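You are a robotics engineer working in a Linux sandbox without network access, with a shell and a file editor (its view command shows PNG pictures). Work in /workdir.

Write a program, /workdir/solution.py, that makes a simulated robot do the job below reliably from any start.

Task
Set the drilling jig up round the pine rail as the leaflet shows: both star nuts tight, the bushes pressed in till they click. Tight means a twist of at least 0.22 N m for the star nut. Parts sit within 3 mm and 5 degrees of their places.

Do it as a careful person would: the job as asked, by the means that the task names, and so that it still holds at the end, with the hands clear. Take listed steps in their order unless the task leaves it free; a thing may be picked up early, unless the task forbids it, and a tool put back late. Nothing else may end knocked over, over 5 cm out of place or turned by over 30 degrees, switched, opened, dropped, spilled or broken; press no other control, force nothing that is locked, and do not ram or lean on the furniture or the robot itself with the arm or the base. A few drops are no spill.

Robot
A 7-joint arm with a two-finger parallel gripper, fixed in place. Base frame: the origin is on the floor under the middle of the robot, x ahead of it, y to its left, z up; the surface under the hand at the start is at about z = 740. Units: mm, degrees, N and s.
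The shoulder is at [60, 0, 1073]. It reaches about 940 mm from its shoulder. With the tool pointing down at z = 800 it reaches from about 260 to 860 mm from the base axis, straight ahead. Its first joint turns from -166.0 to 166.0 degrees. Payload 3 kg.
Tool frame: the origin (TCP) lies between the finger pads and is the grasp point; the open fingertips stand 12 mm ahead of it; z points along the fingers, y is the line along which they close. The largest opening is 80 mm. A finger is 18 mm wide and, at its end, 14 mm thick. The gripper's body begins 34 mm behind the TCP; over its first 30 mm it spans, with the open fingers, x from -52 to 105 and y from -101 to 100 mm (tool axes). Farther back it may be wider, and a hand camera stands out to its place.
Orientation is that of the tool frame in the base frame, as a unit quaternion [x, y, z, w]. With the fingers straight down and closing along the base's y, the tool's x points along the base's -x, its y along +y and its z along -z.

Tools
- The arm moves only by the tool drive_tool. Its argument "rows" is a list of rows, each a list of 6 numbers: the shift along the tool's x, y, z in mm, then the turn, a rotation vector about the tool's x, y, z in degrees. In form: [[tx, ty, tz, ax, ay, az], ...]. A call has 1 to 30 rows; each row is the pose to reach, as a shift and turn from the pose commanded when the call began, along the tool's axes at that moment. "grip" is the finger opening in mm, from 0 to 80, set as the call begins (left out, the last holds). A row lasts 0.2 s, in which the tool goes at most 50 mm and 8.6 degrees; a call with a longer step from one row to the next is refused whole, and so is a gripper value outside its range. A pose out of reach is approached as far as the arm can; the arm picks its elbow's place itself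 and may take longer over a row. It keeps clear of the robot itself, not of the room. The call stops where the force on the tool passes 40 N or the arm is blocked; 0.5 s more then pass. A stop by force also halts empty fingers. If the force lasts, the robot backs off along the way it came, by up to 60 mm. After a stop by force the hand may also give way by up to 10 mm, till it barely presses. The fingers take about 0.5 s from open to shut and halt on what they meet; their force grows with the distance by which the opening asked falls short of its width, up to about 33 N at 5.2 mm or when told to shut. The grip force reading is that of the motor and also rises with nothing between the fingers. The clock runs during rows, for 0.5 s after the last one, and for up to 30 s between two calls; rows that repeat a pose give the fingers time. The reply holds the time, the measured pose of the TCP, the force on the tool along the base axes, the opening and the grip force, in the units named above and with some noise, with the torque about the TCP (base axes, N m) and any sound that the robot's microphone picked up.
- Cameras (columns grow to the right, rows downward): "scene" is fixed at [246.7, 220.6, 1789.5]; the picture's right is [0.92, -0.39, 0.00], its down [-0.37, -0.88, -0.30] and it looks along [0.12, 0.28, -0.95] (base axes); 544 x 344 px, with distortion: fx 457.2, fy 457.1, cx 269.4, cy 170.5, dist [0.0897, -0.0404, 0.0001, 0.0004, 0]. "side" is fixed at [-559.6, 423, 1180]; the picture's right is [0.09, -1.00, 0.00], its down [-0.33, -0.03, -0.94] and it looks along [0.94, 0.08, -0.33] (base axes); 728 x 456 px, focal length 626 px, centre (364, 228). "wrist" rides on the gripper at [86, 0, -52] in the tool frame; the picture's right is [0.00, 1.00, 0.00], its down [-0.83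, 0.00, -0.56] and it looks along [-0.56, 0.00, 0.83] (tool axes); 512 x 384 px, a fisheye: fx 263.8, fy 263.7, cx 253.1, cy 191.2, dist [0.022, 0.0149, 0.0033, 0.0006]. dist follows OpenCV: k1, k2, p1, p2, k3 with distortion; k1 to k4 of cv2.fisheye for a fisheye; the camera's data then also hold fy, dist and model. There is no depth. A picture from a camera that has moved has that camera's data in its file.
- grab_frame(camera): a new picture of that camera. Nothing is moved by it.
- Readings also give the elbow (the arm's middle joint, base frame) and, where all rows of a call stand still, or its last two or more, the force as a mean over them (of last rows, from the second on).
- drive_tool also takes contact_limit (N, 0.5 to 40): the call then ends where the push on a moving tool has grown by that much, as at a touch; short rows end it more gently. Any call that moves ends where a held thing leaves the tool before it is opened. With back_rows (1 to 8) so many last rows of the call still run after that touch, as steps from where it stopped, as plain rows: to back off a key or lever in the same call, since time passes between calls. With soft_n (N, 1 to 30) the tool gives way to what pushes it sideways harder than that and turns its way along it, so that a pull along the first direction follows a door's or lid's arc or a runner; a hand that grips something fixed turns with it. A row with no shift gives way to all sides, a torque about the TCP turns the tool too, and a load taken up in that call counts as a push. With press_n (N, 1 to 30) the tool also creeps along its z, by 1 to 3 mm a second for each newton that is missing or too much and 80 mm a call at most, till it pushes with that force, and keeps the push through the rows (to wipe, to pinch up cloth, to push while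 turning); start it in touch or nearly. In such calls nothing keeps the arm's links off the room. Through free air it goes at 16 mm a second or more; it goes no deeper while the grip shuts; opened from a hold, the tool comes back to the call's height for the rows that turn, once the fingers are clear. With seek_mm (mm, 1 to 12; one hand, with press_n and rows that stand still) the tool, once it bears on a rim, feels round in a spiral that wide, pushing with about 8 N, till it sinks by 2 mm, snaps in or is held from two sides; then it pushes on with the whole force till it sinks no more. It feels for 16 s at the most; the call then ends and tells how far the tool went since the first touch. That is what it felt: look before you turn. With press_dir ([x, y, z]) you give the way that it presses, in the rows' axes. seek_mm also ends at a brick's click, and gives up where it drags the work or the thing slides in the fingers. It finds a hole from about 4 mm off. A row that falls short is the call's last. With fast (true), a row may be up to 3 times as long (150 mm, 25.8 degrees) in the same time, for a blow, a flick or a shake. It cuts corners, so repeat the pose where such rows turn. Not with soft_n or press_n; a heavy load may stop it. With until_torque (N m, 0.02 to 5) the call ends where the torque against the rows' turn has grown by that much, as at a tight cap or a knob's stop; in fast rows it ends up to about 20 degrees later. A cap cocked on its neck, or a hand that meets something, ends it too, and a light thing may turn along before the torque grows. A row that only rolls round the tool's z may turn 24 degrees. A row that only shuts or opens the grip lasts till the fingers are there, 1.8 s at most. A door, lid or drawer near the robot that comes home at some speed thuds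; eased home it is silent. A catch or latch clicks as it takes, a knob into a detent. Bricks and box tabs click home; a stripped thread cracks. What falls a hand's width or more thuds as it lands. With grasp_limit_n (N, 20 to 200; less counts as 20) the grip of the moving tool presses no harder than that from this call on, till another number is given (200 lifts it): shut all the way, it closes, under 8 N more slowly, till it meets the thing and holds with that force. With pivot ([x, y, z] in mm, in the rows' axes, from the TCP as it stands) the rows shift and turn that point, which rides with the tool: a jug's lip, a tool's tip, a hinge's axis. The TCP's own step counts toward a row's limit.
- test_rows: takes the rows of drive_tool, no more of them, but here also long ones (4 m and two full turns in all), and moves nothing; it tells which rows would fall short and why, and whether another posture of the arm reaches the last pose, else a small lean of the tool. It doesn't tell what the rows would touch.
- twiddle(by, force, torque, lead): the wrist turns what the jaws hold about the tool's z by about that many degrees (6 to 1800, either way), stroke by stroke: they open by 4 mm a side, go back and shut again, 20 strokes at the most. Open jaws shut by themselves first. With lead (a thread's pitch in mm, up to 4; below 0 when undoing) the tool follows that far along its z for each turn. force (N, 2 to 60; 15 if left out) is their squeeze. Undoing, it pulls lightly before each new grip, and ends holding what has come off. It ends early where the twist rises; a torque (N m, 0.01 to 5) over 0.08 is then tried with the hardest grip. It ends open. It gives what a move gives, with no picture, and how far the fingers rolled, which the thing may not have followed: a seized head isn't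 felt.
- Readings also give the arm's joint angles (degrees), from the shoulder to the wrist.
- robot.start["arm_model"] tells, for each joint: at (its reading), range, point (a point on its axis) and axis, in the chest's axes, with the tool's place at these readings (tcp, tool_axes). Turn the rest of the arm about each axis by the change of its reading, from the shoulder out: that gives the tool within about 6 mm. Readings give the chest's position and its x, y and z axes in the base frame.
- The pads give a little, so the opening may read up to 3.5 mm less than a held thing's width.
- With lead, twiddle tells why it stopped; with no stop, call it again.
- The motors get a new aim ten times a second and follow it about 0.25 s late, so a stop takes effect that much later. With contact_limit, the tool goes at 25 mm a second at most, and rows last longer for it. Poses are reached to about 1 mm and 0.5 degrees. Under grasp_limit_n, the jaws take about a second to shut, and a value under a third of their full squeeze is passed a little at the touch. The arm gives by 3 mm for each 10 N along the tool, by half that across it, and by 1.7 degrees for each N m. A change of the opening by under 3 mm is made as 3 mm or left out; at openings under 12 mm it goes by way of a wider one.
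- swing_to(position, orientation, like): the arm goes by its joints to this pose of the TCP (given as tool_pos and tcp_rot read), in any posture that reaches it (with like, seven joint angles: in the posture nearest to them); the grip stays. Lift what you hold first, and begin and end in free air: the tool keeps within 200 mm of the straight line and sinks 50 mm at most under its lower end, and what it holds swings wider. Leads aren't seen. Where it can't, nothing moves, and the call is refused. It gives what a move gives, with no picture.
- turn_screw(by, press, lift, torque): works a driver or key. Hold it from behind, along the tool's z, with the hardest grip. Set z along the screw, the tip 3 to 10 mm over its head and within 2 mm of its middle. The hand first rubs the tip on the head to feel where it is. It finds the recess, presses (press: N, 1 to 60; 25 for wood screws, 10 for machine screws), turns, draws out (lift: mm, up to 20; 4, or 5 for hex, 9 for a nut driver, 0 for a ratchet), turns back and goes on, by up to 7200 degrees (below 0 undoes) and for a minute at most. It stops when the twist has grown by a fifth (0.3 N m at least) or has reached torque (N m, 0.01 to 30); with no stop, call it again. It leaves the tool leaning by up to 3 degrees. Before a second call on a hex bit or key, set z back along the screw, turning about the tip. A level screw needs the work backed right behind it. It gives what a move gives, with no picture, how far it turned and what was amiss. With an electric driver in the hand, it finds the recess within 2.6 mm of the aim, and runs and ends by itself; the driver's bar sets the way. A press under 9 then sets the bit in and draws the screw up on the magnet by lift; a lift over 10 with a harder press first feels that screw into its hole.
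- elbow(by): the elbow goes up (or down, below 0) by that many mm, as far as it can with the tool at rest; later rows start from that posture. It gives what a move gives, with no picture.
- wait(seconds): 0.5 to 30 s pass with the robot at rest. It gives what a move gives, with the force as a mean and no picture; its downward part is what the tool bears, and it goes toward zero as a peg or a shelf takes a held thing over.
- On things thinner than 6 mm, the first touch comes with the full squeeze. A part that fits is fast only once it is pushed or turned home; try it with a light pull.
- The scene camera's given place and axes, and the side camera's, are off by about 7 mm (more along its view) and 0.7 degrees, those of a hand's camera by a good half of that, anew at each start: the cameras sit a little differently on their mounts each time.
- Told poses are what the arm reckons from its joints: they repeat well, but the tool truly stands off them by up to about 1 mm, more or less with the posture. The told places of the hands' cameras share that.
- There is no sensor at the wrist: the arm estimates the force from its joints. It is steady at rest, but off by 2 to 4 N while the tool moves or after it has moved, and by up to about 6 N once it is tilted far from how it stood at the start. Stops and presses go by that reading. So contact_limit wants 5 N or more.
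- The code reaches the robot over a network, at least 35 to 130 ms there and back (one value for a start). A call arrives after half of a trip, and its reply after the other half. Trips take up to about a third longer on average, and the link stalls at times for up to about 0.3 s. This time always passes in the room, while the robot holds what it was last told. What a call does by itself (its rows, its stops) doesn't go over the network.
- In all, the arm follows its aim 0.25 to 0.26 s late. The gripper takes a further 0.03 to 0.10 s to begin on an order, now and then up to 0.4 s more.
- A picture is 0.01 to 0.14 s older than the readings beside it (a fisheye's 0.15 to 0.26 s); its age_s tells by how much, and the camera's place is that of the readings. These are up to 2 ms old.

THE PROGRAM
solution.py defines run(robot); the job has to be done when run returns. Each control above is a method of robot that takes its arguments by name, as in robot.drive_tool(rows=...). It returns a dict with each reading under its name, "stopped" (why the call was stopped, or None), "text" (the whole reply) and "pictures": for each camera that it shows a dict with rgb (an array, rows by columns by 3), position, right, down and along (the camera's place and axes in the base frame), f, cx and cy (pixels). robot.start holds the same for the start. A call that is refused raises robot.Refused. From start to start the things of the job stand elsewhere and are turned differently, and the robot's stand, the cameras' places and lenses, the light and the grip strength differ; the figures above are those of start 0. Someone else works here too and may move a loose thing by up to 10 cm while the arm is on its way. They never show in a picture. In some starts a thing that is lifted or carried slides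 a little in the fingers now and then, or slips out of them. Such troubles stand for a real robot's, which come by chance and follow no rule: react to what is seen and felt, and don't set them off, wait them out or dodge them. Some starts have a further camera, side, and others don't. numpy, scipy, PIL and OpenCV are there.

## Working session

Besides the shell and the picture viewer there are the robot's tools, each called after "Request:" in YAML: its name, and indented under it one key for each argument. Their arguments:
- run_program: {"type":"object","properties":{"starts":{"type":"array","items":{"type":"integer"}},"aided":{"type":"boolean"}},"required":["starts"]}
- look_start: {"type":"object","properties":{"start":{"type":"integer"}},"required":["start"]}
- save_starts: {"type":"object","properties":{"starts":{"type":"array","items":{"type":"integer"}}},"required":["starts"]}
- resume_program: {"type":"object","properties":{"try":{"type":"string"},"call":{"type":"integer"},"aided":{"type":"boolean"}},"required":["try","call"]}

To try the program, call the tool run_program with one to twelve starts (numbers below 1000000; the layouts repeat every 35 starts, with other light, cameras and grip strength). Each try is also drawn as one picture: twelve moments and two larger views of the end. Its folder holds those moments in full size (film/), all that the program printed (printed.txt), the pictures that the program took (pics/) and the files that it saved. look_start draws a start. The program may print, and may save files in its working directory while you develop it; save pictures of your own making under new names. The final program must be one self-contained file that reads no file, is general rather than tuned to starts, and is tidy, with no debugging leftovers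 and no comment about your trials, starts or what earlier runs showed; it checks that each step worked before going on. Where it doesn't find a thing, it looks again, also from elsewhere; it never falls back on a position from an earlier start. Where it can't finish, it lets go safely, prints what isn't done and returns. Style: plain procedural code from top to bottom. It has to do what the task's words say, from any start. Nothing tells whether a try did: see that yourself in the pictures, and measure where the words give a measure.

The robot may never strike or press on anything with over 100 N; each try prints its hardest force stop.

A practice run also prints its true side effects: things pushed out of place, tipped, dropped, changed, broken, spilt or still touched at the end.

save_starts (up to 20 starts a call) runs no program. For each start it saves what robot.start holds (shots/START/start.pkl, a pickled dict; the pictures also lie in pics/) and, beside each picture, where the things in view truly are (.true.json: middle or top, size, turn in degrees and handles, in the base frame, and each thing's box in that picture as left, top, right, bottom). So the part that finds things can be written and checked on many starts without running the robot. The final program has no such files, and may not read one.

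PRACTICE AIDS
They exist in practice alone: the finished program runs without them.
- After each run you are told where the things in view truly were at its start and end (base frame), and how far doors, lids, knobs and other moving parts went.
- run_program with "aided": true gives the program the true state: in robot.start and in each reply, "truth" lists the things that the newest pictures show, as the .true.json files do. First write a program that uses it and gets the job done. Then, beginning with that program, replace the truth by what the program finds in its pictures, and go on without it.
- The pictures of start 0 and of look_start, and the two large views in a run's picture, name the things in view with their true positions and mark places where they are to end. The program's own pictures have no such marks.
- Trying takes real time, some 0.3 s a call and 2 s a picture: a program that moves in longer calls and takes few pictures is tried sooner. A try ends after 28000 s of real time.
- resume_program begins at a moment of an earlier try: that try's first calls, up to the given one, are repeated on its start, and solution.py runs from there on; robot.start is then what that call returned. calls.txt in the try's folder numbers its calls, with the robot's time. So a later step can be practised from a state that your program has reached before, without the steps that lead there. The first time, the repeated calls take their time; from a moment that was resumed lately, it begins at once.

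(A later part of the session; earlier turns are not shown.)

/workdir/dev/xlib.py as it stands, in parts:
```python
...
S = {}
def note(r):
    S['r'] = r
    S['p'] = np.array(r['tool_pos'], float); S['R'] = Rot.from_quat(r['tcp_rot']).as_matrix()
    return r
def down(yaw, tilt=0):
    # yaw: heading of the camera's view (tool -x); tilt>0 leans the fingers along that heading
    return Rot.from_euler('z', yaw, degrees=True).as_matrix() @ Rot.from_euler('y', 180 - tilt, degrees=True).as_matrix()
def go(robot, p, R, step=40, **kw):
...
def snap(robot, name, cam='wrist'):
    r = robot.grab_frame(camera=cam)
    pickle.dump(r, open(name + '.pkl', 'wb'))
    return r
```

View /workdir/dev/t.png

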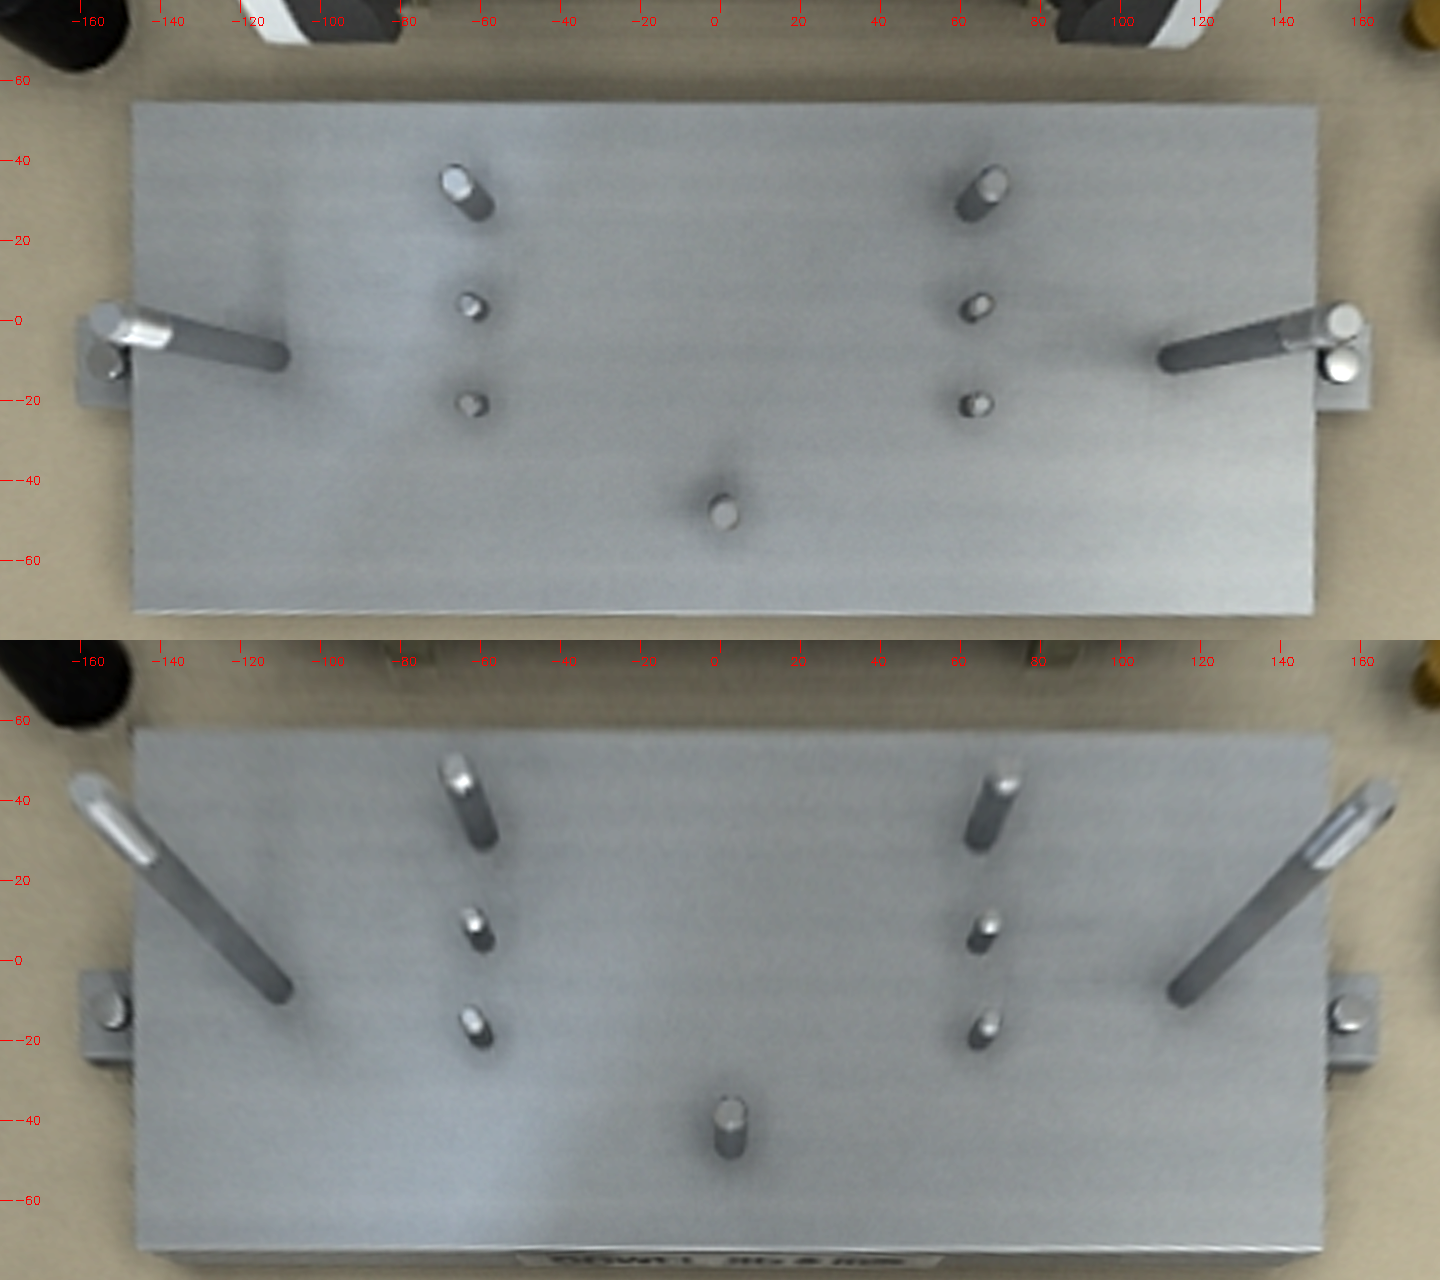

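```bash
cd /workdir; mkdir -p src; cat > src/a_head.py <<'E'
"""Sets the drilling jig up round the pine rail, in the leaflet's order.

Lengths are in mm. A pose is a 4 x 4 matrix. The jig's frame lies on the table under the middle of the
base, x along the rail, y toward the leaflet, z up. Everything is measured with the hand camera, by
fitting the edges of the parts' shapes to its pictures; the camera's mount is calibrated on the base.
"""
import cv2
import numpy as np
from scipy.spatial.transform import Rotation

E
cat > src/b_geom.py <<'E'

# ---------------------------------------------------------------- poses and shapes

def pose(place=(0, 0, 0), turn=(0, 0, 0)):
    """Pose from a place and a rotation vector in degrees."""
    out = np.eye(4)
    out[:3, :3] = cv2.Rodrigues(np.radians(np.array(turn, float)))[0]
    out[:3, 3] = place
    return out


def inverse(frame):
    out = np.eye(4)
    out[:3, :3] = frame[:3, :3].T
    out[:3, 3] = -frame[:3, :3].T @ frame[:3, 3]
    return out


def carry(frame, points):
    return np.asarray(points, float) @ frame[:3, :3].T + frame[:3, 3]


def turn_of(frame):
    return Rotation.from_matrix(frame[:3, :3]).as_rotvec(degrees=True)


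def bearing(vector):
    return np.degrees(np.arctan2(vector[1], vector[0]))


def wrap(angle, period=360):
    return (angle + period / 2) % period - period / 2


def unit(vectors):
    return vectors / (np.linalg.norm(vectors, axis=-1, keepdims=True) + 1e-12)


def rod(x, y, radius, low, high):
    """An upright cylinder."""
    return {'at': np.array([x, y], float), 'radius': radius, 'low': low, 'high': high}


def slab(x, y, length, width, low, high):
    """An upright box."""
    return {'at': np.array([x, y], float), 'half': np.array([length, width]) / 2, 'low': low, 'high': high}


def rim(piece, step):
    """Points round a piece's outline, about a step apart, and their outward normals."""
    if 'half' in piece:
        corners = np.array([[1, -1], [1, 1], [-1, 1], [-1, -1], [1, -1]]) * piece['half']
        points, normals = [], []
        for a, b in zip(corners[:-1], corners[1:]):
            count = max(2, int(np.linalg.norm(b - a) / step))
            points.append(a + (b - a) * ((np.arange(count) + 0.5) / count)[:, None])
            normals.append(np.tile(unit(np.array([b[1] - a[1], a[0] - b[0]])), (count, 1)))
        return np.vstack(points) + piece['at'], np.vstack(normals)
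    angle = np.linspace(0, 2 * np.pi, max(12, int(7 * piece['radius'] / step)), endpoint=False)
    radius = piece['radius'] + piece.get('lobes', 0) * np.cos(6 * angle)
    points = radius[:, None] * np.c_[np.cos(angle), np.sin(angle)]
    along = np.roll(points, -1, 0) - np.roll(points, 1, 0)
    return points + piece['at'], unit(np.c_[along[:, 1], -along[:, 0]])


def uprights(piece, eye):
    """The places and outward normals of a piece's upright edges that show from an eye."""
    if 'half' in piece:
        signs = np.array([[1, -1], [1, 1], [-1, 1], [-1, -1]])
        points = signs * piece['half'] + piece['at']
        facing = signs * (eye[:2] - points) > 0
        keep = facing.sum(1) == 1
        return points[keep], signs[keep] * 0.7071
    if 'lobes' in piece:
        points, normals = rim(piece, 0.5)
        facing = np.sum(normals * (eye[:2] - points), 1) > 0
        keep = (facing != np.roll(facing, 1)) & (np.linalg.norm(points - piece['at'], axis=1) > piece['radius'])
        return points[keep], normals[keep]
    away = eye[:2] - piece['at']
    spread = np.arccos(min(1.0, piece['radius'] / (np.linalg.norm(away) + 1e-9)))
    angle = np.arctan2(away[1], away[0]) + np.array([-spread, spread] if spread > 0.5 else [])
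    normals = np.c_[np.cos(angle), np.sin(angle)]
    return piece['at'] + piece['radius'] * normals, normals


def shape_edges(shape, eye, step):
    """Edge points of a shape seen from an eye: places, tangents, outward directions, whether on the outline."""
    found = []
    for piece in shape:
        if piece.get('mute'):
            continue
        points, normals = rim(piece, step)
        side = np.sum(normals * (eye[:2] - points), 1) > 0
        count = len(points)
        for z, sign in ((piece['high'], 1), (piece['low'], -1)):
            face = sign * (eye[2] - z) > 0
            keep = np.full(count, face) if piece.get('hole') else side | face
            outward = np.c_[normals, np.full(count, sign * (0.0 if face else 1.0))]
            block = np.c_[points, np.full(count, z), -normals[:, 1], normals[:, 0], np.zeros(count),
                          outward, (side != face) & (not piece.get('hole'))]
            found.append(block[keep])
        if not piece.get('hole'):
            levels = np.arange(piece['low'] + step / 2, piece['high'], step)
            for point, normal in zip(*uprights(piece, eye)):
                block = np.tile(np.r_[point, 0, 0, 0, 1, normal, 0, 1], (len(levels), 1))
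                block[:, 2] = levels
                found.append(block)
    table = np.vstack(found)
    return table[:, :3], table[:, 3:6], table[:, 6:9], table[:, 9] > 0


def entry(shape, frame, eye, points, grow=0.0):
    """How far along each line from the eye to a point it first meets the shape (1 at the point, inf if never)."""
    back = inverse(frame)
    start = carry(back, eye)
    line = carry(back, points) - start
    line[np.abs(line) < 1e-9] = 1e-9
    first = np.full(line.shape[:-1], np.inf)
    for piece in shape:
        if piece.get('hole'):
            continue
        origin = start[:2] - piece['at']
        a, b = (piece['low'] - grow - start[2]) / line[..., 2], (piece['high'] + grow - start[2]) / line[..., 2]
        near, far = np.minimum(a, b), np.maximum(a, b)
        if 'half' in piece:
            for k in (0, 1):
                half = piece['half'][k] + grow
                a, b = (-half - origin[k]) / line[..., k], (half - origin[k]) / line[..., k]
                near, far = np.maximum(near, np.minimum(a, b)), np.minimum(far, np.maximum(a, b))
        else:
            square = line[..., 0] ** 2 + line[..., 1] ** 2
            middle = -(line[..., :2] @ origin) / square
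            room = middle ** 2 - (origin @ origin - (piece['radius'] + grow) ** 2) / square
            root = np.sqrt(np.maximum(room, 0))
            near, far = np.maximum(near, middle - root), np.where(room > 0, np.minimum(far, middle + root), -1)
        first = np.where((near < far) & (far > 0), np.minimum(first, near), first)
    return first

E
cat > dev/g1.py <<'E'
exec(open('src/a_head.py').read()+open('src/b_geom.py').read())
import pickle
from scipy.optimize import least_squares
def project(p,C,X):
    Y=(X-C[:3,3])@C[:3,:3]
    r=np.hypot(Y[...,0],Y[...,1])+1e-9;th=np.arctan2(r,Y[...,2]);k=p['dist'];t2=th*th
    d=th*(1+t2*(k[0]+t2*(k[1]+t2*(k[2]+t2*k[3]))))/r
    return np.stack([p['cx']+p['f']*d*Y[...,0],p['cy']+p['fy']*d*Y[...,1]],-1)
def told(p):
    C=np.eye(4);C[:3,:3]=Rotation.from_matrix(np.c_[p['right'],p['down'],p['along']]).as_matrix();C[:3,3]=p['position'];return C
def search(im,uv,n,W):
    s=np.arange(-W-1,W+1.01,.5);t=np.c_[-n[:,1],n[:,0]]
    prof=0
    for o in(-1,0,1):
        q=(uv[:,None]+s[None,:,None]*n[:,None]+o*t[:,None]).astype(np.float32)
        prof=prof+cv2.remap(im,q[...,0],q[...,1],cv2.INTER_CUBIC)/3
    g=np.linalg.norm(prof[:,2:]-prof[:,:-2],axis=2);s=s[1:-1]
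    pk=(g[:,1:-1]>=g[:,:-2])&(g[:,1:-1]>=g[:,2:])
    sc=pk*g[:,1:-1]*np.exp(-.5*(s[1:-1]/(W*.6))**2)
    j=sc.argmax(1)+1;i=np.arange(len(j))
    a,b,c=g[i,j-1],g[i,j],g[i,j+1]
    return s[j]+.25*(a-c)/(a-2*b+c-1e-9),b*(sc.max(1)>0)
names='L W H sx sh sr px py ph pr qx qy qh qr fy jx jy jyaw plx ply plyaw plz hx hr bx br tr th'.split()
v0=dict(L=300,W=130,H=14,sx=114,sh=70,sr=4,px=62,py=12,ph=22,pr=3,qx=62,qy=38.5,qh=30,qr=4,fy=-38.5,jx=585,jy=5,jyaw=-90,plx=705,ply=5,plyaw=-90,plz=24,hx=114,hr=5,bx=70,br=8,tr=4,th=55)
def model(v):
    H=v['H']
    base=[slab(0,0,v['L'],v['W'],0,H)]+[rod(s*v['sx'],0,v['sr'],H,v['sh']) for s in(-1,1)]+[rod(s*v['px'],t*v['py'],v['pr'],H,v['ph']) for s in(-1,1) for t in(-1,1)]+[rod(s*v['qx'],v['qy'],v['qr'],H,v['qh']) for s in(-1,1)]+[rod(0,v['fy'],v['qr'],H,v['qh'])]
    pl=[slab(0,0,260,40,v['plz']-10,v['plz'])]+[dict(rod(s*v['hx'],0,v['hr'],v['plz']-10,v['plz']),hole=1) for s in(-1,1)]+[dict(rod(s*v['bx'],0,v['br'],v['plz']-10,v['plz']),hole=1) for s in(-1,1)]
    return [(base,pose((v['jx'],v['jy'],740),(0,0,v['jyaw']))),(pl,pose((v['plx'],v['ply'],740),(0,0,v['plyaw'])))]
if __name__=='__main__':
    P=[pickle.load(open('runs/005_start2/cal%02d.pkl'%k,'rb'))['pictures']['wrist'] for k in range(12)]
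    IM=[p['rgb'].astype(np.float32) for p in P]
    x=np.r_[[v0[n] for n in names],np.zeros(6),np.zeros(72)]
    def unpack(x): return dict(zip(names,x)),x[len(names):len(names)+6],x[len(names)+6:].reshape(-1,6)
    def cams(x):
        _,c,e=unpack(x);return [told(p)@pose(c[:3]+ek[:3],c[3:]+ek[3:]) for p,ek in zip(P,e)]
    for it,W in enumerate([10,8,6,4,4,3,3,2,2,2]):
        v,c,e=unpack(x);M=model(v);obs=[]
        for k,(p,C) in enumerate(zip(P,cams(x))):
            for m,(sh,F) in enumerate(M):
                for j,pc in enumerate(sh):
                    if W>5 and j: continue
                    X,T,O,sil=shape_edges([pc],carry(inverse(F),C[:3,3]),4 if j==0 else 1.5)
                    Xw=carry(F,X);uv=project(p,C,Xw);t=unit(project(p,C,carry(F,X+.1*T))-uv);n=np.c_[t[:,1],-t[:,0]]
                    ok=(uv[:,0]>8)&(uv[:,0]<503)&(uv[:,1]>8)&(uv[:,1]<340)&~((uv[:,1]>255)&((abs(uv[:,0]-130)<50)|(abs(uv[:,0]-375)<50)))&(X[:,2]>1)
                    for sh2,F2 in M: ok&=entry(sh2,F2,C[:3,3],Xw,-.3)>.995
                    if not ok.any(): continue
                    d,g=search(IM[k],uv[ok],n[ok],W)
                    w=g>5
                    X=X[ok][w];sc=(X[:,:2]-pc['at'])/(pc['half'] if 'half' in pc else pc['radius']);zz=(X[:,2]-pc['low'])/(pc['high']-pc['low'])
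                    obs.append((k,m,j,sc,zz,n[ok][w],(uv[ok]+d[:,None]*n[ok])[w]))
        def res(x):
            v,c,e=unpack(x);M=model(v);Cs=cams(x);r=[]
            for k,m,j,sc,zz,n,q in obs:
                pc=M[m][0][j];X=np.c_[pc['at']+sc*(pc['half'] if 'half' in pc else pc['radius']),pc['low']+zz*(pc['high']-pc['low'])]
                r.append(np.sum((project(P[k],Cs[k],carry(M[m][1],X))-q)*n,1))
            r=np.concatenate(r)
            pr=np.r_[(x[:len(names)]-[v0[n] for n in names])*.05,(v['plz']-24)*50,c*.1,(e*np.array([4,4,4,25,25,25])).ravel()]
            return r,pr
        for _ in range(2):
            r,pr=res(x);J=np.array([(np.concatenate(res(x+1e-3*np.eye(len(x))[i]))-np.r_[r,pr])/1e-3 for i in range(len(x))]).T
            w=np.r_[1/np.sqrt(1+(r/(W*.2))**2),np.ones(len(pr))]
            x=x-np.linalg.lstsq(J*w[:,None],np.r_[r,pr]*w,rcond=None)[0]
        r,pr=res(x);print(W,len(r),np.median(abs(r)).round(3))
    v,c,e=unpack(x);print({k:round(float(a),2) for k,a in v.items()},c.round(2));print(e.round(2))
    out=[]
    for k in (0,2,5,9):
        im=cv2.resize(np.clip(IM[k][:,:,::-1]*1.4,0,255).astype(np.uint8),None,fx=3,fy=3,interpolation=cv2.INTER_CUBIC);C=cams(x)[k]
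        for sh,F in model(v):
            X,T,O,sil=shape_edges(sh,carry(inverse(F),C[:3,3]),2)
            for u in project(P[k],C,carry(F,X)): cv2.circle(im,(int(u[0]*3+1.5),int(u[1]*3+1.5)),0,(0,0,255),-1)
        out.append(im)
    cv2.imwrite('dev/t.png',np.vstack([out[0][300:900,150:1400],out[2][100:900,150:1400]]))
E
time python3 dev/g1.py
```

```text
10 4386 0.738
8 4412 0.359
6 4395 0.292
4 10520 0.319
4 10207 0.313
3 10248 0.317
3 10218 0.317
2 10287 0.31
2 10330 0.309
2 10328 0.303
{'L': 299.51, 'W': 129.5, 'H': 15.9, 'sx': 113.32, 'sh': 68.93, 'sr': 3.85, 'px': 62.14, 'py': 12.1, 'ph': 23.33, 'pr': 2.71, 'qx': 62.25, 'qy': 38.46, 'qh': 32.55, 'qr': 3.84, 'fy': -38.41, 'jx': 581.4, 'jy': 4.5, 'jyaw': -90.28, 'plx': 704.86, 'ply': 3.84, 'plyaw': -90.2, 'plz': 24.0, 'hx': 113.36, 'hr': 4.4, 'bx': 70.31, 'br': 7.1, 'tr': 4.0, 'th': 55.0} [ 1.6  -3.69 -3.16  0.11 -0.12  0.11]
[[ 0.58 -0.56 -0.39  0.08  0.06 -0.01]
 [ 0.28  0.38 -0.23 -0.05  0.03 -0.05]
 [-0.02  0.58  0.76 -0.08 -0.03  0.12]
 [ 0.28 -0.28 -0.12  0.05 -0.06  0.13]
 [ 0.55  0.15  0.25 -0.01  0.04  0.12]
 [ 0.52 -0.16 -0.04  0.    0.08 -0.03]
 [-0.83  0.12 -0.12 -0.01 -0.06 -0.13]
 [-0.39  0.11  0.01 -0.02 -0.04  0.02]
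 [-0.15 -0.03  0.15 -0.   -0.   -0.09]
 [ 0.21  0.3  -0.28 -0.02  0.06 -0.05]
 [-0.59 -1.12  0.34  0.16 -0.   -0.09]
 [-0.43  0.52 -0.3  -0.1  -0.07  0.06]]
real	0m13.603s
user	0m15.818s
sys	0m0.111s
```

View /workdir/dev/t.png

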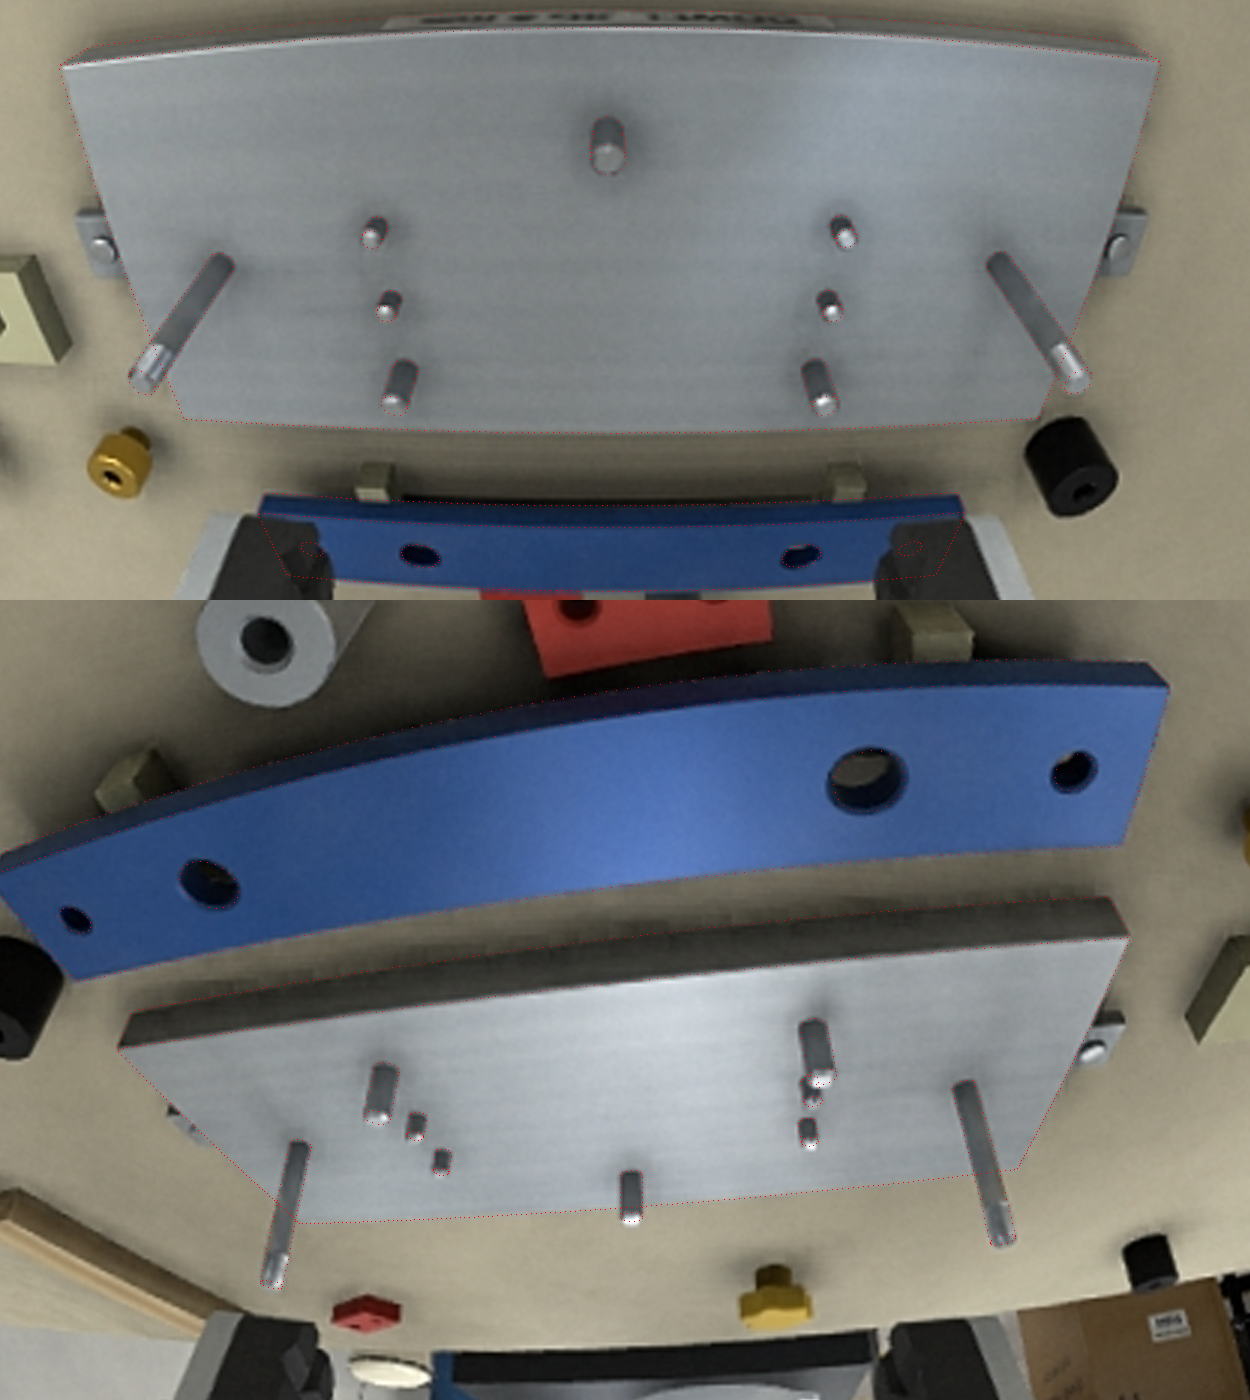

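```bash
cd /workdir; cat > dev/x3.py <<'E'
def show(tag, r):
    note(r); print(tag, r['time'], r['tool_pos'], r['tcp_rot'], 'F', r['ft_force'], 'T', r['torque'], 'w', r['gripper_width'], r['gripper_force'], 'el', r['elbow'], r['stopped'], [ (k, r[k]) for k in r if k not in KN])
KN = ['stopped', 'text', 'time', 'tool_pos', 'tcp_rot', 'ft_force', 'torque', 'gripper_width', 'gripper_force', 'joint angles', 'elbow', "joints allow a turn about the tool's z of", 'chest position', 'chest axes', 'truth', 'pictures']
def fix(robot, p, R, n=3):
    for i in range(n):
        d = S['R'].T @ (np.array(p) - S['p']); w = Rot.from_matrix(S['R'].T @ R).as_rotvec(degrees=True)
        show('  fix %s' % np.r_[d, w].round(2), robot.drive_tool(rows=[list(map(float, np.r_[d, w]))] * 2))
def run(robot):
    note(robot.start)
    go(robot, [450, -150, 900], down(0))
    show('wait', robot.wait(seconds=0.5)); show('wait', robot.wait(seconds=0.5))
    fix(robot, [450, -150, 900], down(0))
    show('elbow', robot.elbow(by=200)); print(S['r']['joint angles'])
    go(robot, [500, -330, 800], down(-30)); 
    show('elbow', robot.elbow(by=200)); print(S['r']['joint angles'])
    fix(robot, [500, -330, 800], down(-30))
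    for g in (80, 45, 24, 0):
        show('grip', robot.drive_tool(rows=[[0] * 6] * 3, grip=g)); snap(robot, 'fing%d' % g)
    show('grip', robot.drive_tool(rows=[[0] * 6] * 3, grip=30))
    for head, tilt in [(-30, 0), (-30, 20), (-30, 30), (-30, 40), (-30, 50), (150, -30), (150, -45), (150, -55), (150, -65)]:
        if tilt == -30: go(robot, [560, -330, 860], down(60))
        go(robot, [600, -330, 840], down(head, tilt)); robot.elbow(by=200); note(robot.wait(seconds=0.5))
        go(robot, [600, -330, 800], down(head, tilt))
        d = S['R'].T @ np.array([0, 0, -62.])
        show('touch %d' % tilt, robot.drive_tool(rows=[list(map(float, np.r_[d * (k + 1) / 20, 0, 0, 0])) for k in range(20)], contact_limit=6))
        show('  wait', robot.wait(seconds=0.5))
        if tilt in (40, -55): snap(robot, 'side%d' % abs(tilt), 'side')
        go(robot, [600, -330, 840], down(head, tilt))
E
cat dev/xlib.py dev/x3.py > solution.py
```

```text
(no output)
```

Request:
run_program:
  starts: [2]

```text
start 2: the program ran to its end; ended at 98 s after 87 calls; force stops 0; side effects: none; picture: runs/006_start2/film.png
truly, at the start (base frame, mm): rest pad middle [742.0, -29.0, 746.0], turned -178.0 degrees; rest pad middle [363.0, 198.0, 746.0], turned 33.0 degrees; round locating stop middle [756.0, -366.0, 753.0], turned 15.0 degrees; round locating stop middle [359.0, -278.0, 753.0], turned 62.0 degrees; round locating stop middle [676.0, 181.0, 753.0], turned 17.0 degrees; pine rail blank middle [432.0, 338.0, 750.0], turned -169.0 degrees; spacer sleeve middle [756.0, 31.0, 756.0], turned 91.0 degrees; spacer sleeve middle [581.0, 414.0, 756.0], turned -87.0 degrees; drill plate middle [705.0, 5.0, 759.0], turned -90.0 degrees; drill bush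 middle [675.0, -186.0, 751.0], turned 126.0 degrees; drill bush middle [812.0, -98.0, 751.0], turned -19.0 degrees; star nut middle [683.0, -281.0, 754.0], turned -86.0 degrees; star nut middle [392.0, -48.0, 754.0], turned 133.0 degrees
truly, at the end (base frame, mm): rest pad middle [742.0, -29.0, 746.0], turned -178.0 degrees; rest pad middle [363.0, 198.0, 746.0], turned 33.0 degrees; round locating stop middle [756.0, -366.0, 753.0], turned 15.0 degrees; round locating stop middle [359.0, -278.0, 753.0], turned 62.0 degrees; round locating stop middle [676.0, 181.0, 753.0], turned 17.0 degrees; pine rail blank middle [432.0, 338.0, 750.0], turned -169.0 degrees; spacer sleeve middle [756.0, 31.0, 756.0], turned 91.0 degrees; spacer sleeve middle [581.0, 414.0, 756.0], turned -87.0 degrees; drill plate middle [705.0, 5.0, 759.0], turned -90.0 degrees; drill bush middle [675.0, -186.0, 751.0], turned 126.0 degrees; drill bush middle [812.0, -98.0, 751.0], turned -19.0 degrees; star nut middle [683.0, -281.0, 754.0], turned -86.0 degrees; star nut middle [392.0, -48.0, 754.0], turned 133.0 degrees
ne [('mean force', [-0.87, -0.63, 2.22])]
go [ 600. -330.  840.] -> [599.6, -329.1, 840.2] None [-33.8, 31.5, -3.0, 125.2, -32.4, -7.9, -152.7]
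go [ 600. -330.  840.] -> [600.2, -330.2, 840.2] None [-19.7, 37.9, -17.0, 128.7, -19.6, -32.4, -158.1]
go [ 600. -330.  800.] -> [600.0, -331.3, 823.9] None [-36.3, 39.2, 5.0, 128.7, 0.9, -32.7, -184.7]
touch -45 83.8 [600.3, -331.1, 818.9] [0.893, -0.24, 0.369, 0.098] F [-0.4, 0.1, 0.3] T [0.12, 0.21, -0.01] w 30.0 0.0 el [284.2, -144.2, 1261.9] None [('out of reach, approached as far as the arm can', 'row 3 (row 3: joint 6 at its end (1 is at the shoulder); short by 5.0 mm and 0.0 degrees)')]
  wait 84.9 [600.6, -330.8, 818.8] [0.893, -0.24, 0.369, 0.098] F [-0.8, 0.1, 0.3] T [0.11, 0.21, 0.01] w 30.0 0.0 el [284.2, -144.2, 1261.9] None [('mean force', [-0.5, 0.24, 0.52])]
go [ 600. -330.  840.] -> [599.8, -330.1, 840.0] None [-32.6, 36.4, 0.2, 129.9, -3.4, -31.2, -178.9]
go [ 600. -330.  840.] -> [600.2, -330.0, 840.5] None [-35.3, 36.9, 3.7, 130.0, -0.1, -32.7, -183.2]
go [ 600. -330.  800.] -> [600.2, -329.9, 840.4] None [-35.2, 36.9, 3.7, 130.0, -0.1, -32.7, -183.1]
touch -55 90.2 [601.2, -330.4, 837.0] [0.89, -0.238, 0.377, 0.101] F [-1.3, -0.1, 0.3] T [-0.02, 0.08, 0.07] w 30.0 0.0 el [277.1, -139.0, 1274.0] None [('out of reach, approached as far as the arm can', 'row 3 (row 3: joint 6 at its end (1 is at the shoulder); short by 6.0 mm and 0.0 degrees)')]
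  wait 91.2 [601.3, -330.4, 837.0] [0.89, -0.238, 0.377, 0.101] F [-1.3, 0.0, 0.4] T [-0.01, 0.08, 0.06] w 30.0 0.2 el [277.1, -139.0, 1274.0] None [('mean force', [-1.33, -0.04, 0.29])]
go [ 600. -330.  840.] -> [601.3, -330.3, 836.9] None [-35.6, 37.6, 4.1, 129.5, 0.2, -32.8, -183.7]
go [ 600. -330.  840.] -> [601.3, -330.3, 837.0] None [-35.6, 37.6, 4.1, 129.5, 0.2, -32.8, -183.6]
go [ 600. -330.  800.] -> [601.3, -330.3, 837.0] None [-35.6, 37.6, 4.1, 129.5, 0.2, -32.8, -183.6]
touch -65 96.6 [601.9, -330.9, 832.1] [0.891, -0.239, 0.372, 0.1] F [-0.5, 1.1, 1.2] T [-0.07, 0.09, -0.03] w 30.0 0.1 el [271.0, -152.0, 1269.9] None [('out of reach, approached as far as the arm can', 'row 3 (row 3: joint 6 at its end (1 is at the shoulder); short by 4.0 mm and 0.0 degrees)')]
  wait 97.6 [601.9, -330.9, 832.2] [0.891, -0.239, 0.372, 0.1] F [-0.7, 1.3, 1.4] T [-0.07, 0.09, -0.03] w 30.0 0.0 el [271.0, -152.0, 1269.9] None [('mean force', [-0.56, 1.16, 1.18])]
go [ 600. -330.  840.] -> [601.9, -330.9, 832.2] None [-38.0, 38.3, 7.2, 129.0, 2.7, -32.4, -187.1]
```

```bash
cd /workdir; R=$(ls -d runs/* | tail -1); echo $R; cut -c1-330 $R/printed.txt | grep -v "^go .600"
```

```text
runs/006_start2
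go [ 450. -150.  900.] -> [448.9, -149.8, 899.6] None [1.1, -4.1, -22.7, 152.9, -3.0, 31.0, -19.1]
wait 3.5 [449.1, -149.4, 899.8] [-0.002, 1.0, 0.0, 0.0] F [-0.3, 0.3, 1.0] T [-0.25, 0.23, 0.03] w 80.0 0.0 el [113.9, -30.9, 1394.0] None [('mean force', [-0.27, 0.37, 1.2])]
wait 4.6 [449.1, -149.4, 899.8] [-0.002, 1.0, 0.0, 0.0] F [-0.1, 0.3, 1.4] T [-0.25, 0.25, 0.03] w 80.0 0.0 el [113.9, -30.9, 1394.0] None [('mean force', [-0.26, 0.38, 1.18])]
  fix [-0.9  -0.6  -0.2   0.   -0.    0.23] 5.5 [450.5, -150.3, 899.6] [0.003, 1.0, 0.0, 0.0] F [-1.1, 0.3, 1.6] T [-0.24, 0.02, -0.04] w 80.0 0.0 el [114.9, -31.0, 1393.0] None []
  fix [ 0.5   0.3  -0.4  -0.   -0.   -0.34] 6.5 [450.6, -150.3, 900.8] [-0.002, 1.0, 0.0, 0.0] F [-0.9, 0.6, 1.0] T [-0.3, -0.01, -0.07] w 80.0 0.0 el [114.2, -31.0, 1393.8] None []
  fix [ 0.6   0.3   0.8   0.   -0.    0.23] 7.4 [449.6, -149.7, 899.7] [0.003, 1.0, 0.0, 0.0] F [0.0, -0.3, 1.3] T [-0.12, 0.1, 0.01] w 80.0 0.0 el [114.2, -31.0, 1393.8] None []
elbow 8.3 [449.6, -149.7, 899.8] [0.003, 1.0, 0.0, 0.0] F [0.2, -0.1, 1.3] T [-0.14, 0.12, 0.01] w 80.0 0.0 el [114.2, -31.0, 1393.8] None [('out of reach, approached as far as the arm can', 'row 1')]
[1.1, -4.1, -22.6, 152.9, -3.1, 31.0, -18.5]
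go [ 500. -330.  800.] -> [500.1, -330.0, 799.9] None [-13.4, 29.8, -21.7, 125.5, 22.8, 28.5, -22.8]
elbow 11.1 [500.2, -329.5, 800.1] [0.257, 0.966, -0.001, 0.001] F [0.9, -0.1, 0.1] T [-0.08, 0.29, -0.13] w 80.0 0.0 el [256.2, -101.0, 1312.9] None [('out of reach, approached as far as the arm can', 'row 1')]
[-22.4, 28.2, -13.3, 126.2, 13.8, 26.8, -16.6]
  fix [-0.07 -0.53  0.1  -0.08  0.14  0.2 ] 12.1 [500.3, -329.5, 800.2] [0.257, 0.966, 0.0, 0.001] F [1.2, 0.2, 0.2] T [-0.11, 0.32, -0.12] w 80.0 0.1 el [256.2, -101.0, 1312.9] None []
  fix [ 0.01 -0.58  0.2   0.03  0.11  0.2 ] 13.0 [500.1, -330.9, 799.6] [0.26, 0.965, 0.001, -0.002] F [-0.2, 0.8, 1.5] T [-0.1, 0.07, -0.07] w 80.0 0.0 el [257.1, -102.0, 1313.0] None []
  fix [ 0.54  0.73 -0.4   0.05 -0.25 -0.16] 13.9 [499.9, -329.6, 800.0] [0.26, 0.965, 0.001, -0.002] F [-0.8, 0.0, 1.9] T [-0.01, -0.02, -0.07] w 80.0 0.0 el [257.0, -101.0, 1313.0] None []
grip 15.1 [499.8, -329.6, 799.8] [0.26, 0.965, 0.001, -0.002] F [-0.5, 0.1, 1.7] T [-0.03, 0.0, -0.06] w 80.0 0.1 el [257.0, -101.0, 1313.0] None [('mean force', [-0.58, 0.12, 1.78])]
grip 16.5 [499.7, -329.5, 799.8] [0.26, 0.966, 0.0, 0.002] F [-0.9, -0.1, 1.5] T [-0.02, -0.01, -0.02] w 45.0 0.1 el [257.0, -101.0, 1313.0] None [('mean force', [-0.92, -0.15, 1.51])]
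grip 17.7 [499.7, -329.5, 799.9] [0.26, 0.966, 0.0, 0.002] F [-1.0, -0.3, 1.4] T [-0.01, -0.01, -0.03] w 24.0 0.1 el [257.0, -101.0, 1313.0] None [('mean force', [-0.97, -0.19, 1.39])]
grip 19.1 [499.7, -329.5, 799.9] [0.26, 0.966, 0.0, 0.002] F [-1.0, -0.2, 1.3] T [-0.02, -0.01, -0.03] w 0.0 30.1 el [257.0, -101.0, 1313.0] None [('mean force', [-0.94, -0.16, 1.42])]
grip 20.5 [499.7, -329.5, 799.9] [0.26, 0.966, 0.0, 0.002] F [-1.2, -0.2, 1.4] T [-0.02, -0.04, -0.03] w 30.0 0.1 el [257.0, -101.0, 1313.0] None [('mean force', [-0.94, -0.15, 1.42])]
go [ 600. -330.  840.] -> [600.0, -329.9, 839.4] None [-18.6, 33.8, -13.5, 107.9, 11.4, 40.2, -8.8]
go [ 600. -330.  800.] -> [600.3, -330.7, 800.4] None [-19.5, 38.1, -12.3, 107.5, 12.9, 35.5, -9.5]
touch 0 27.7 [600.3, -330.6, 765.2] [0.261, 0.965, 0.0, 0.002] F [-3.5, 0.4, 5.6] T [0.13, 0.03, -0.03] w 30.0 0.1 el [310.8, -109.8, 1251.0] stopped in row 14: the force on the tool changed by as much as was asked; the commanded pose now lies on the row's line, as far along as the tool got [('stopped in row 14', "the force on t
  wait 28.8 [600.3, -330.6, 765.2] [0.261, 0.965, -0.001, 0.002] F [-1.5, -0.6, 1.2] T [-0.07, 0.0, -0.07] w 30.0 0.0 el [310.8, -109.8, 1251.0] None [('mean force', [-1.51, -0.76, 1.24])]
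go [ 600. -330.  840.] -> [599.9, -330.0, 839.5] None [-18.8, 33.6, -13.2, 108.3, 11.4, 39.6, -9.0]
go [ 600. -330.  840.] -> [600.2, -329.6, 840.7] None [-22.4, 30.0, -6.9, 122.2, 18.8, 8.3, -15.8]
go [ 600. -330.  800.] -> [600.1, -330.5, 800.0] None [-25.1, 35.6, -3.9, 120.3, 19.9, 4.4, -17.3]
touch 20 36.9 [599.5, -331.1, 767.2] [0.252, 0.952, -0.044, 0.168] F [-1.9, 0.8, 2.3] T [-0.03, 0.05, -0.16] w 30.0 0.1 el [296.0, -124.9, 1260.9] stopped in row 12: the force on the tool changed by as much as was asked; the commanded pose now lies on the row's line, as far along as the tool got [('stopped in row 12', "the force
  wait 37.9 [600.5, -330.1, 767.3] [0.252, 0.952, -0.044, 0.168] F [-1.5, 0.4, 1.9] T [-0.08, 0.06, -0.2] w 30.0 0.1 el [297.2, -123.9, 1260.9] None [('mean force', [-1.45, 0.31, 1.83])]
go [ 600. -330.  840.] -> [599.5, -330.1, 840.3] None [-22.7, 30.0, -6.8, 122.2, 18.6, 8.3, -15.7]
go [ 600. -330.  840.] -> [599.8, -330.3, 839.7] None [-32.3, 31.3, 4.4, 126.1, 21.2, -7.6, -21.2]
go [ 600. -330.  800.] -> [600.5, -329.4, 800.2] None [-34.3, 37.5, 6.7, 124.1, 20.5, -12.5, -21.1]
touch 30 45.7 [600.1, -329.7, 767.7] [0.252, 0.932, -0.069, 0.252] F [-1.0, 0.2, 3.0] T [0.18, 0.19, 0.02] w 30.0 0.0 el [288.9, -150.8, 1251.0] stopped in row 13: the force on the tool changed by as much as was asked; the commanded pose now lies on the row's line, as far along as the tool got [('stopped in row 13', "the force o
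  wait 46.7 [600.2, -329.9, 767.7] [0.252, 0.932, -0.07, 0.252] F [-0.6, -0.1, 2.4] T [0.17, 0.2, 0.02] w 30.0 0.0 el [289.0, -150.1, 1250.9] None [('mean force', [-0.81, 0.33, 2.46])]
go [ 600. -330.  840.] -> [599.6, -330.5, 840.6] None [-33.8, 31.2, 5.7, 126.2, 20.0, -7.6, -20.5]
go [ 600. -330.  840.] -> [600.1, -330.1, 839.4] None [-42.5, 35.3, 14.7, 128.8, 15.8, -24.3, -20.2]
go [ 600. -330.  800.] -> [600.1, -329.9, 800.7] None [-43.5, 41.7, 15.2, 126.3, 13.3, -28.1, -19.6]
touch 40 54.6 [600.1, -330.7, 764.1] [0.245, 0.907, -0.087, 0.332] F [-0.3, -1.4, 0.8] T [0.08, 0.12, 0.02] w 30.0 0.0 el [283.1, -183.1, 1227.1] stopped in row 14: the force on the tool changed by as much as was asked; the commanded pose now lies on the row's line, as far along as the tool got [('stopped in row 14', "the force 
  wait 55.6 [600.0, -330.5, 764.2] [0.246, 0.906, -0.088, 0.332] F [0.9, -3.7, 0.8] T [0.03, 0.17, -0.07] w 29.7 0.0 el [283.9, -182.0, 1226.1] None [('mean force', [0.44, -3.29, 0.78])]
go [ 600. -330.  840.] -> [599.6, -329.3, 839.6] None [-42.2, 34.9, 14.0, 129.1, 14.2, -24.0, -18.9]
go [ 600. -330.  840.] -> [601.0, -329.4, 840.8] None [-36.0, 36.9, 4.7, 129.9, 0.6, -32.6, -4.1]
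go [ 600. -330.  800.] -> [600.9, -329.9, 839.3] None [-36.0, 37.1, 4.8, 129.9, 0.6, -32.7, -4.2]
touch 50 61.4 [601.5, -330.3, 834.2] [0.238, 0.89, -0.101, 0.377] F [-0.5, -0.3, 1.1] T [0.14, 0.18, -0.02] w 30.0 0.0 el [274.0, -147.1, 1271.0] None [('out of reach, approached as far as the arm can', 'row 3 (row 3: joint 6 at its end (1 is at the shoulder); short by 4.0 mm and 0.0 degrees)')]
  wait 62.5 [601.6, -330.4, 834.4] [0.238, 0.89, -0.101, 0.377] F [-0.8, -0.3, 1.2] T [0.14, 0.16, -0.01] w 30.0 0.2 el [274.0, -147.1, 1271.0] None [('mean force', [-0.77, -0.31, 1.09])]
go [ 600. -330.  840.] -> [601.6, -330.4, 834.4] None [-36.0, 38.0, 4.7, 129.3, 0.5, -33.1, -4.2]
go [ 560. -330.  860.] -> [560.7, -330.6, 860.6] None [-80.3, 38.5, 49.3, 114.0, -40.2, 46.6, -67.9]
go [ 600. -330.  840.] -> [599.3, -329.6, 839.6] None [-77.7, 42.0, 41.0, 116.4, -92.2, 15.7, -113.6]
go [ 600. -330.  800.] -> [600.7, -330.7, 800.4] None [-31.8, 37.6, -5.0, 122.9, -29.2, -11.7, -154.6]
touch -30 76.6 [600.4, -330.5, 767.4] [0.933, -0.251, 0.25, 0.065] F [-1.0, -1.1, 2.4] T [0.07, 0.13, -0.19] w 29.8 0.0 el [293.9, -145.0, 1250.0] stopped in row 12: the force on the tool changed by as much as was asked; the commanded pose now lies on the row's line, as far along as the tool got [('stopped in row 12', "the force
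  wait 77.7 [600.6, -330.4, 767.5] [0.933, -0.251, 0.25, 0.065] F [-0.9, -0.6, 2.2] T [0.1, 0.14, -0.18] w 30.0 0.0 el [293.9, -144.0, 1250.0] None [('mean force', [-0.87, -0.63, 2.22])]
go [ 600. -330.  840.] -> [599.6, -329.1, 840.2] None [-33.8, 31.5, -3.0, 125.2, -32.4, -7.9, -152.7]
go [ 600. -330.  840.] -> [600.2, -330.2, 840.2] None [-19.7, 37.9, -17.0, 128.7, -19.6, -32.4, -158.1]
go [ 600. -330.  800.] -> [600.0, -331.3, 823.9] None [-36.3, 39.2, 5.0, 128.7, 0.9, -32.7, -184.7]
touch -45 83.8 [600.3, -331.1, 818.9] [0.893, -0.24, 0.369, 0.098] F [-0.4, 0.1, 0.3] T [0.12, 0.21, -0.01] w 30.0 0.0 el [284.2, -144.2, 1261.9] None [('out of reach, approached as far as the arm can', 'row 3 (row 3: joint 6 at its end (1 is at the shoulder); short by 5.0 mm and 0.0 degrees)')]
  wait 84.9 [600.6, -330.8, 818.8] [0.893, -0.24, 0.369, 0.098] F [-0.8, 0.1, 0.3] T [0.11, 0.21, 0.01] w 30.0 0.0 el [284.2, -144.2, 1261.9] None [('mean force', [-0.5, 0.24, 0.52])]
go [ 600. -330.  840.] -> [599.8, -330.1, 840.0] None [-32.6, 36.4, 0.2, 129.9, -3.4, -31.2, -178.9]
go [ 600. -330.  840.] -> [600.2, -330.0, 840.5] None [-35.3, 36.9, 3.7, 130.0, -0.1, -32.7, -183.2]
go [ 600. -330.  800.] -> [600.2, -329.9, 840.4] None [-35.2, 36.9, 3.7, 130.0, -0.1, -32.7, -183.1]
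touch -55 90.2 [601.2, -330.4, 837.0] [0.89, -0.238, 0.377, 0.101] F [-1.3, -0.1, 0.3] T [-0.02, 0.08, 0.07] w 30.0 0.0 el [277.1, -139.0, 1274.0] None [('out of reach, approached as far as the arm can', 'row 3 (row 3: joint 6 at its end (1 is at the shoulder); short by 6.0 mm and 0.0 degrees)')]
  wait 91.2 [601.3, -330.4, 837.0] [0.89, -0.238, 0.377, 0.101] F [-1.3, 0.0, 0.4] T [-0.01, 0.08, 0.06] w 30.0 0.2 el [277.1, -139.0, 1274.0] None [('mean force', [-1.33, -0.04, 0.29])]
go [ 600. -330.  840.] -> [601.3, -330.3, 836.9] None [-35.6, 37.6, 4.1, 129.5, 0.2, -32.8, -183.7]
go [ 600. -330.  840.] -> [601.3, -330.3, 837.0] None [-35.6, 37.6, 4.1, 129.5, 0.2, -32.8, -183.6]
go [ 600. -330.  800.] -> [601.3, -330.3, 837.0] None [-35.6, 37.6, 4.1, 129.5, 0.2, -32.8, -183.6]
touch -65 96.6 [601.9, -330.9, 832.1] [0.891, -0.239, 0.372, 0.1] F [-0.5, 1.1, 1.2] T [-0.07, 0.09, -0.03] w 30.0 0.1 el [271.0, -152.0, 1269.9] None [('out of reach, approached as far as the arm can', 'row 3 (row 3: joint 6 at its end (1 is at the shoulder); short by 4.0 mm and 0.0 degrees)')]
  wait 97.6 [601.9, -330.9, 832.2] [0.891, -0.239, 0.372, 0.1] F [-0.7, 1.3, 1.4] T [-0.07, 0.09, -0.03] w 30.0 0.0 el [271.0, -152.0, 1269.9] None [('mean force', [-0.56, 1.16, 1.18])]
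go [ 600. -330.  840.] -> [601.9, -330.9, 832.2] None [-38.0, 38.3, 7.2, 129.0, 2.7, -32.4, -187.1]
```

```bash
cd /workdir; R=runs/006_start2; python3 - <<E
import pickle,cv2,numpy as np
g=lambda n,c='wrist':pickle.load(open('$R/'+n+'.pkl','rb'))['pictures'][c]['rgb'][:,:,::-1]
a=np.hstack([g('side40','side'),g('side55','side')])
b=[]
for w in (80,45,24,0):
    im=cv2.resize(g('fing%d'%w)[230:384,20:263],None,fx=3,fy=3,interpolation=cv2.INTER_CUBIC)[:,:728]
    b.append(im)
b=np.vstack([np.hstack(b[:2]),np.hstack(b[2:])])
cv2.imwrite('dev/t.png',(255*(np.vstack([a,b])/255)**0.8).astype(np.uint8))
E
```

```text
(no output)
```

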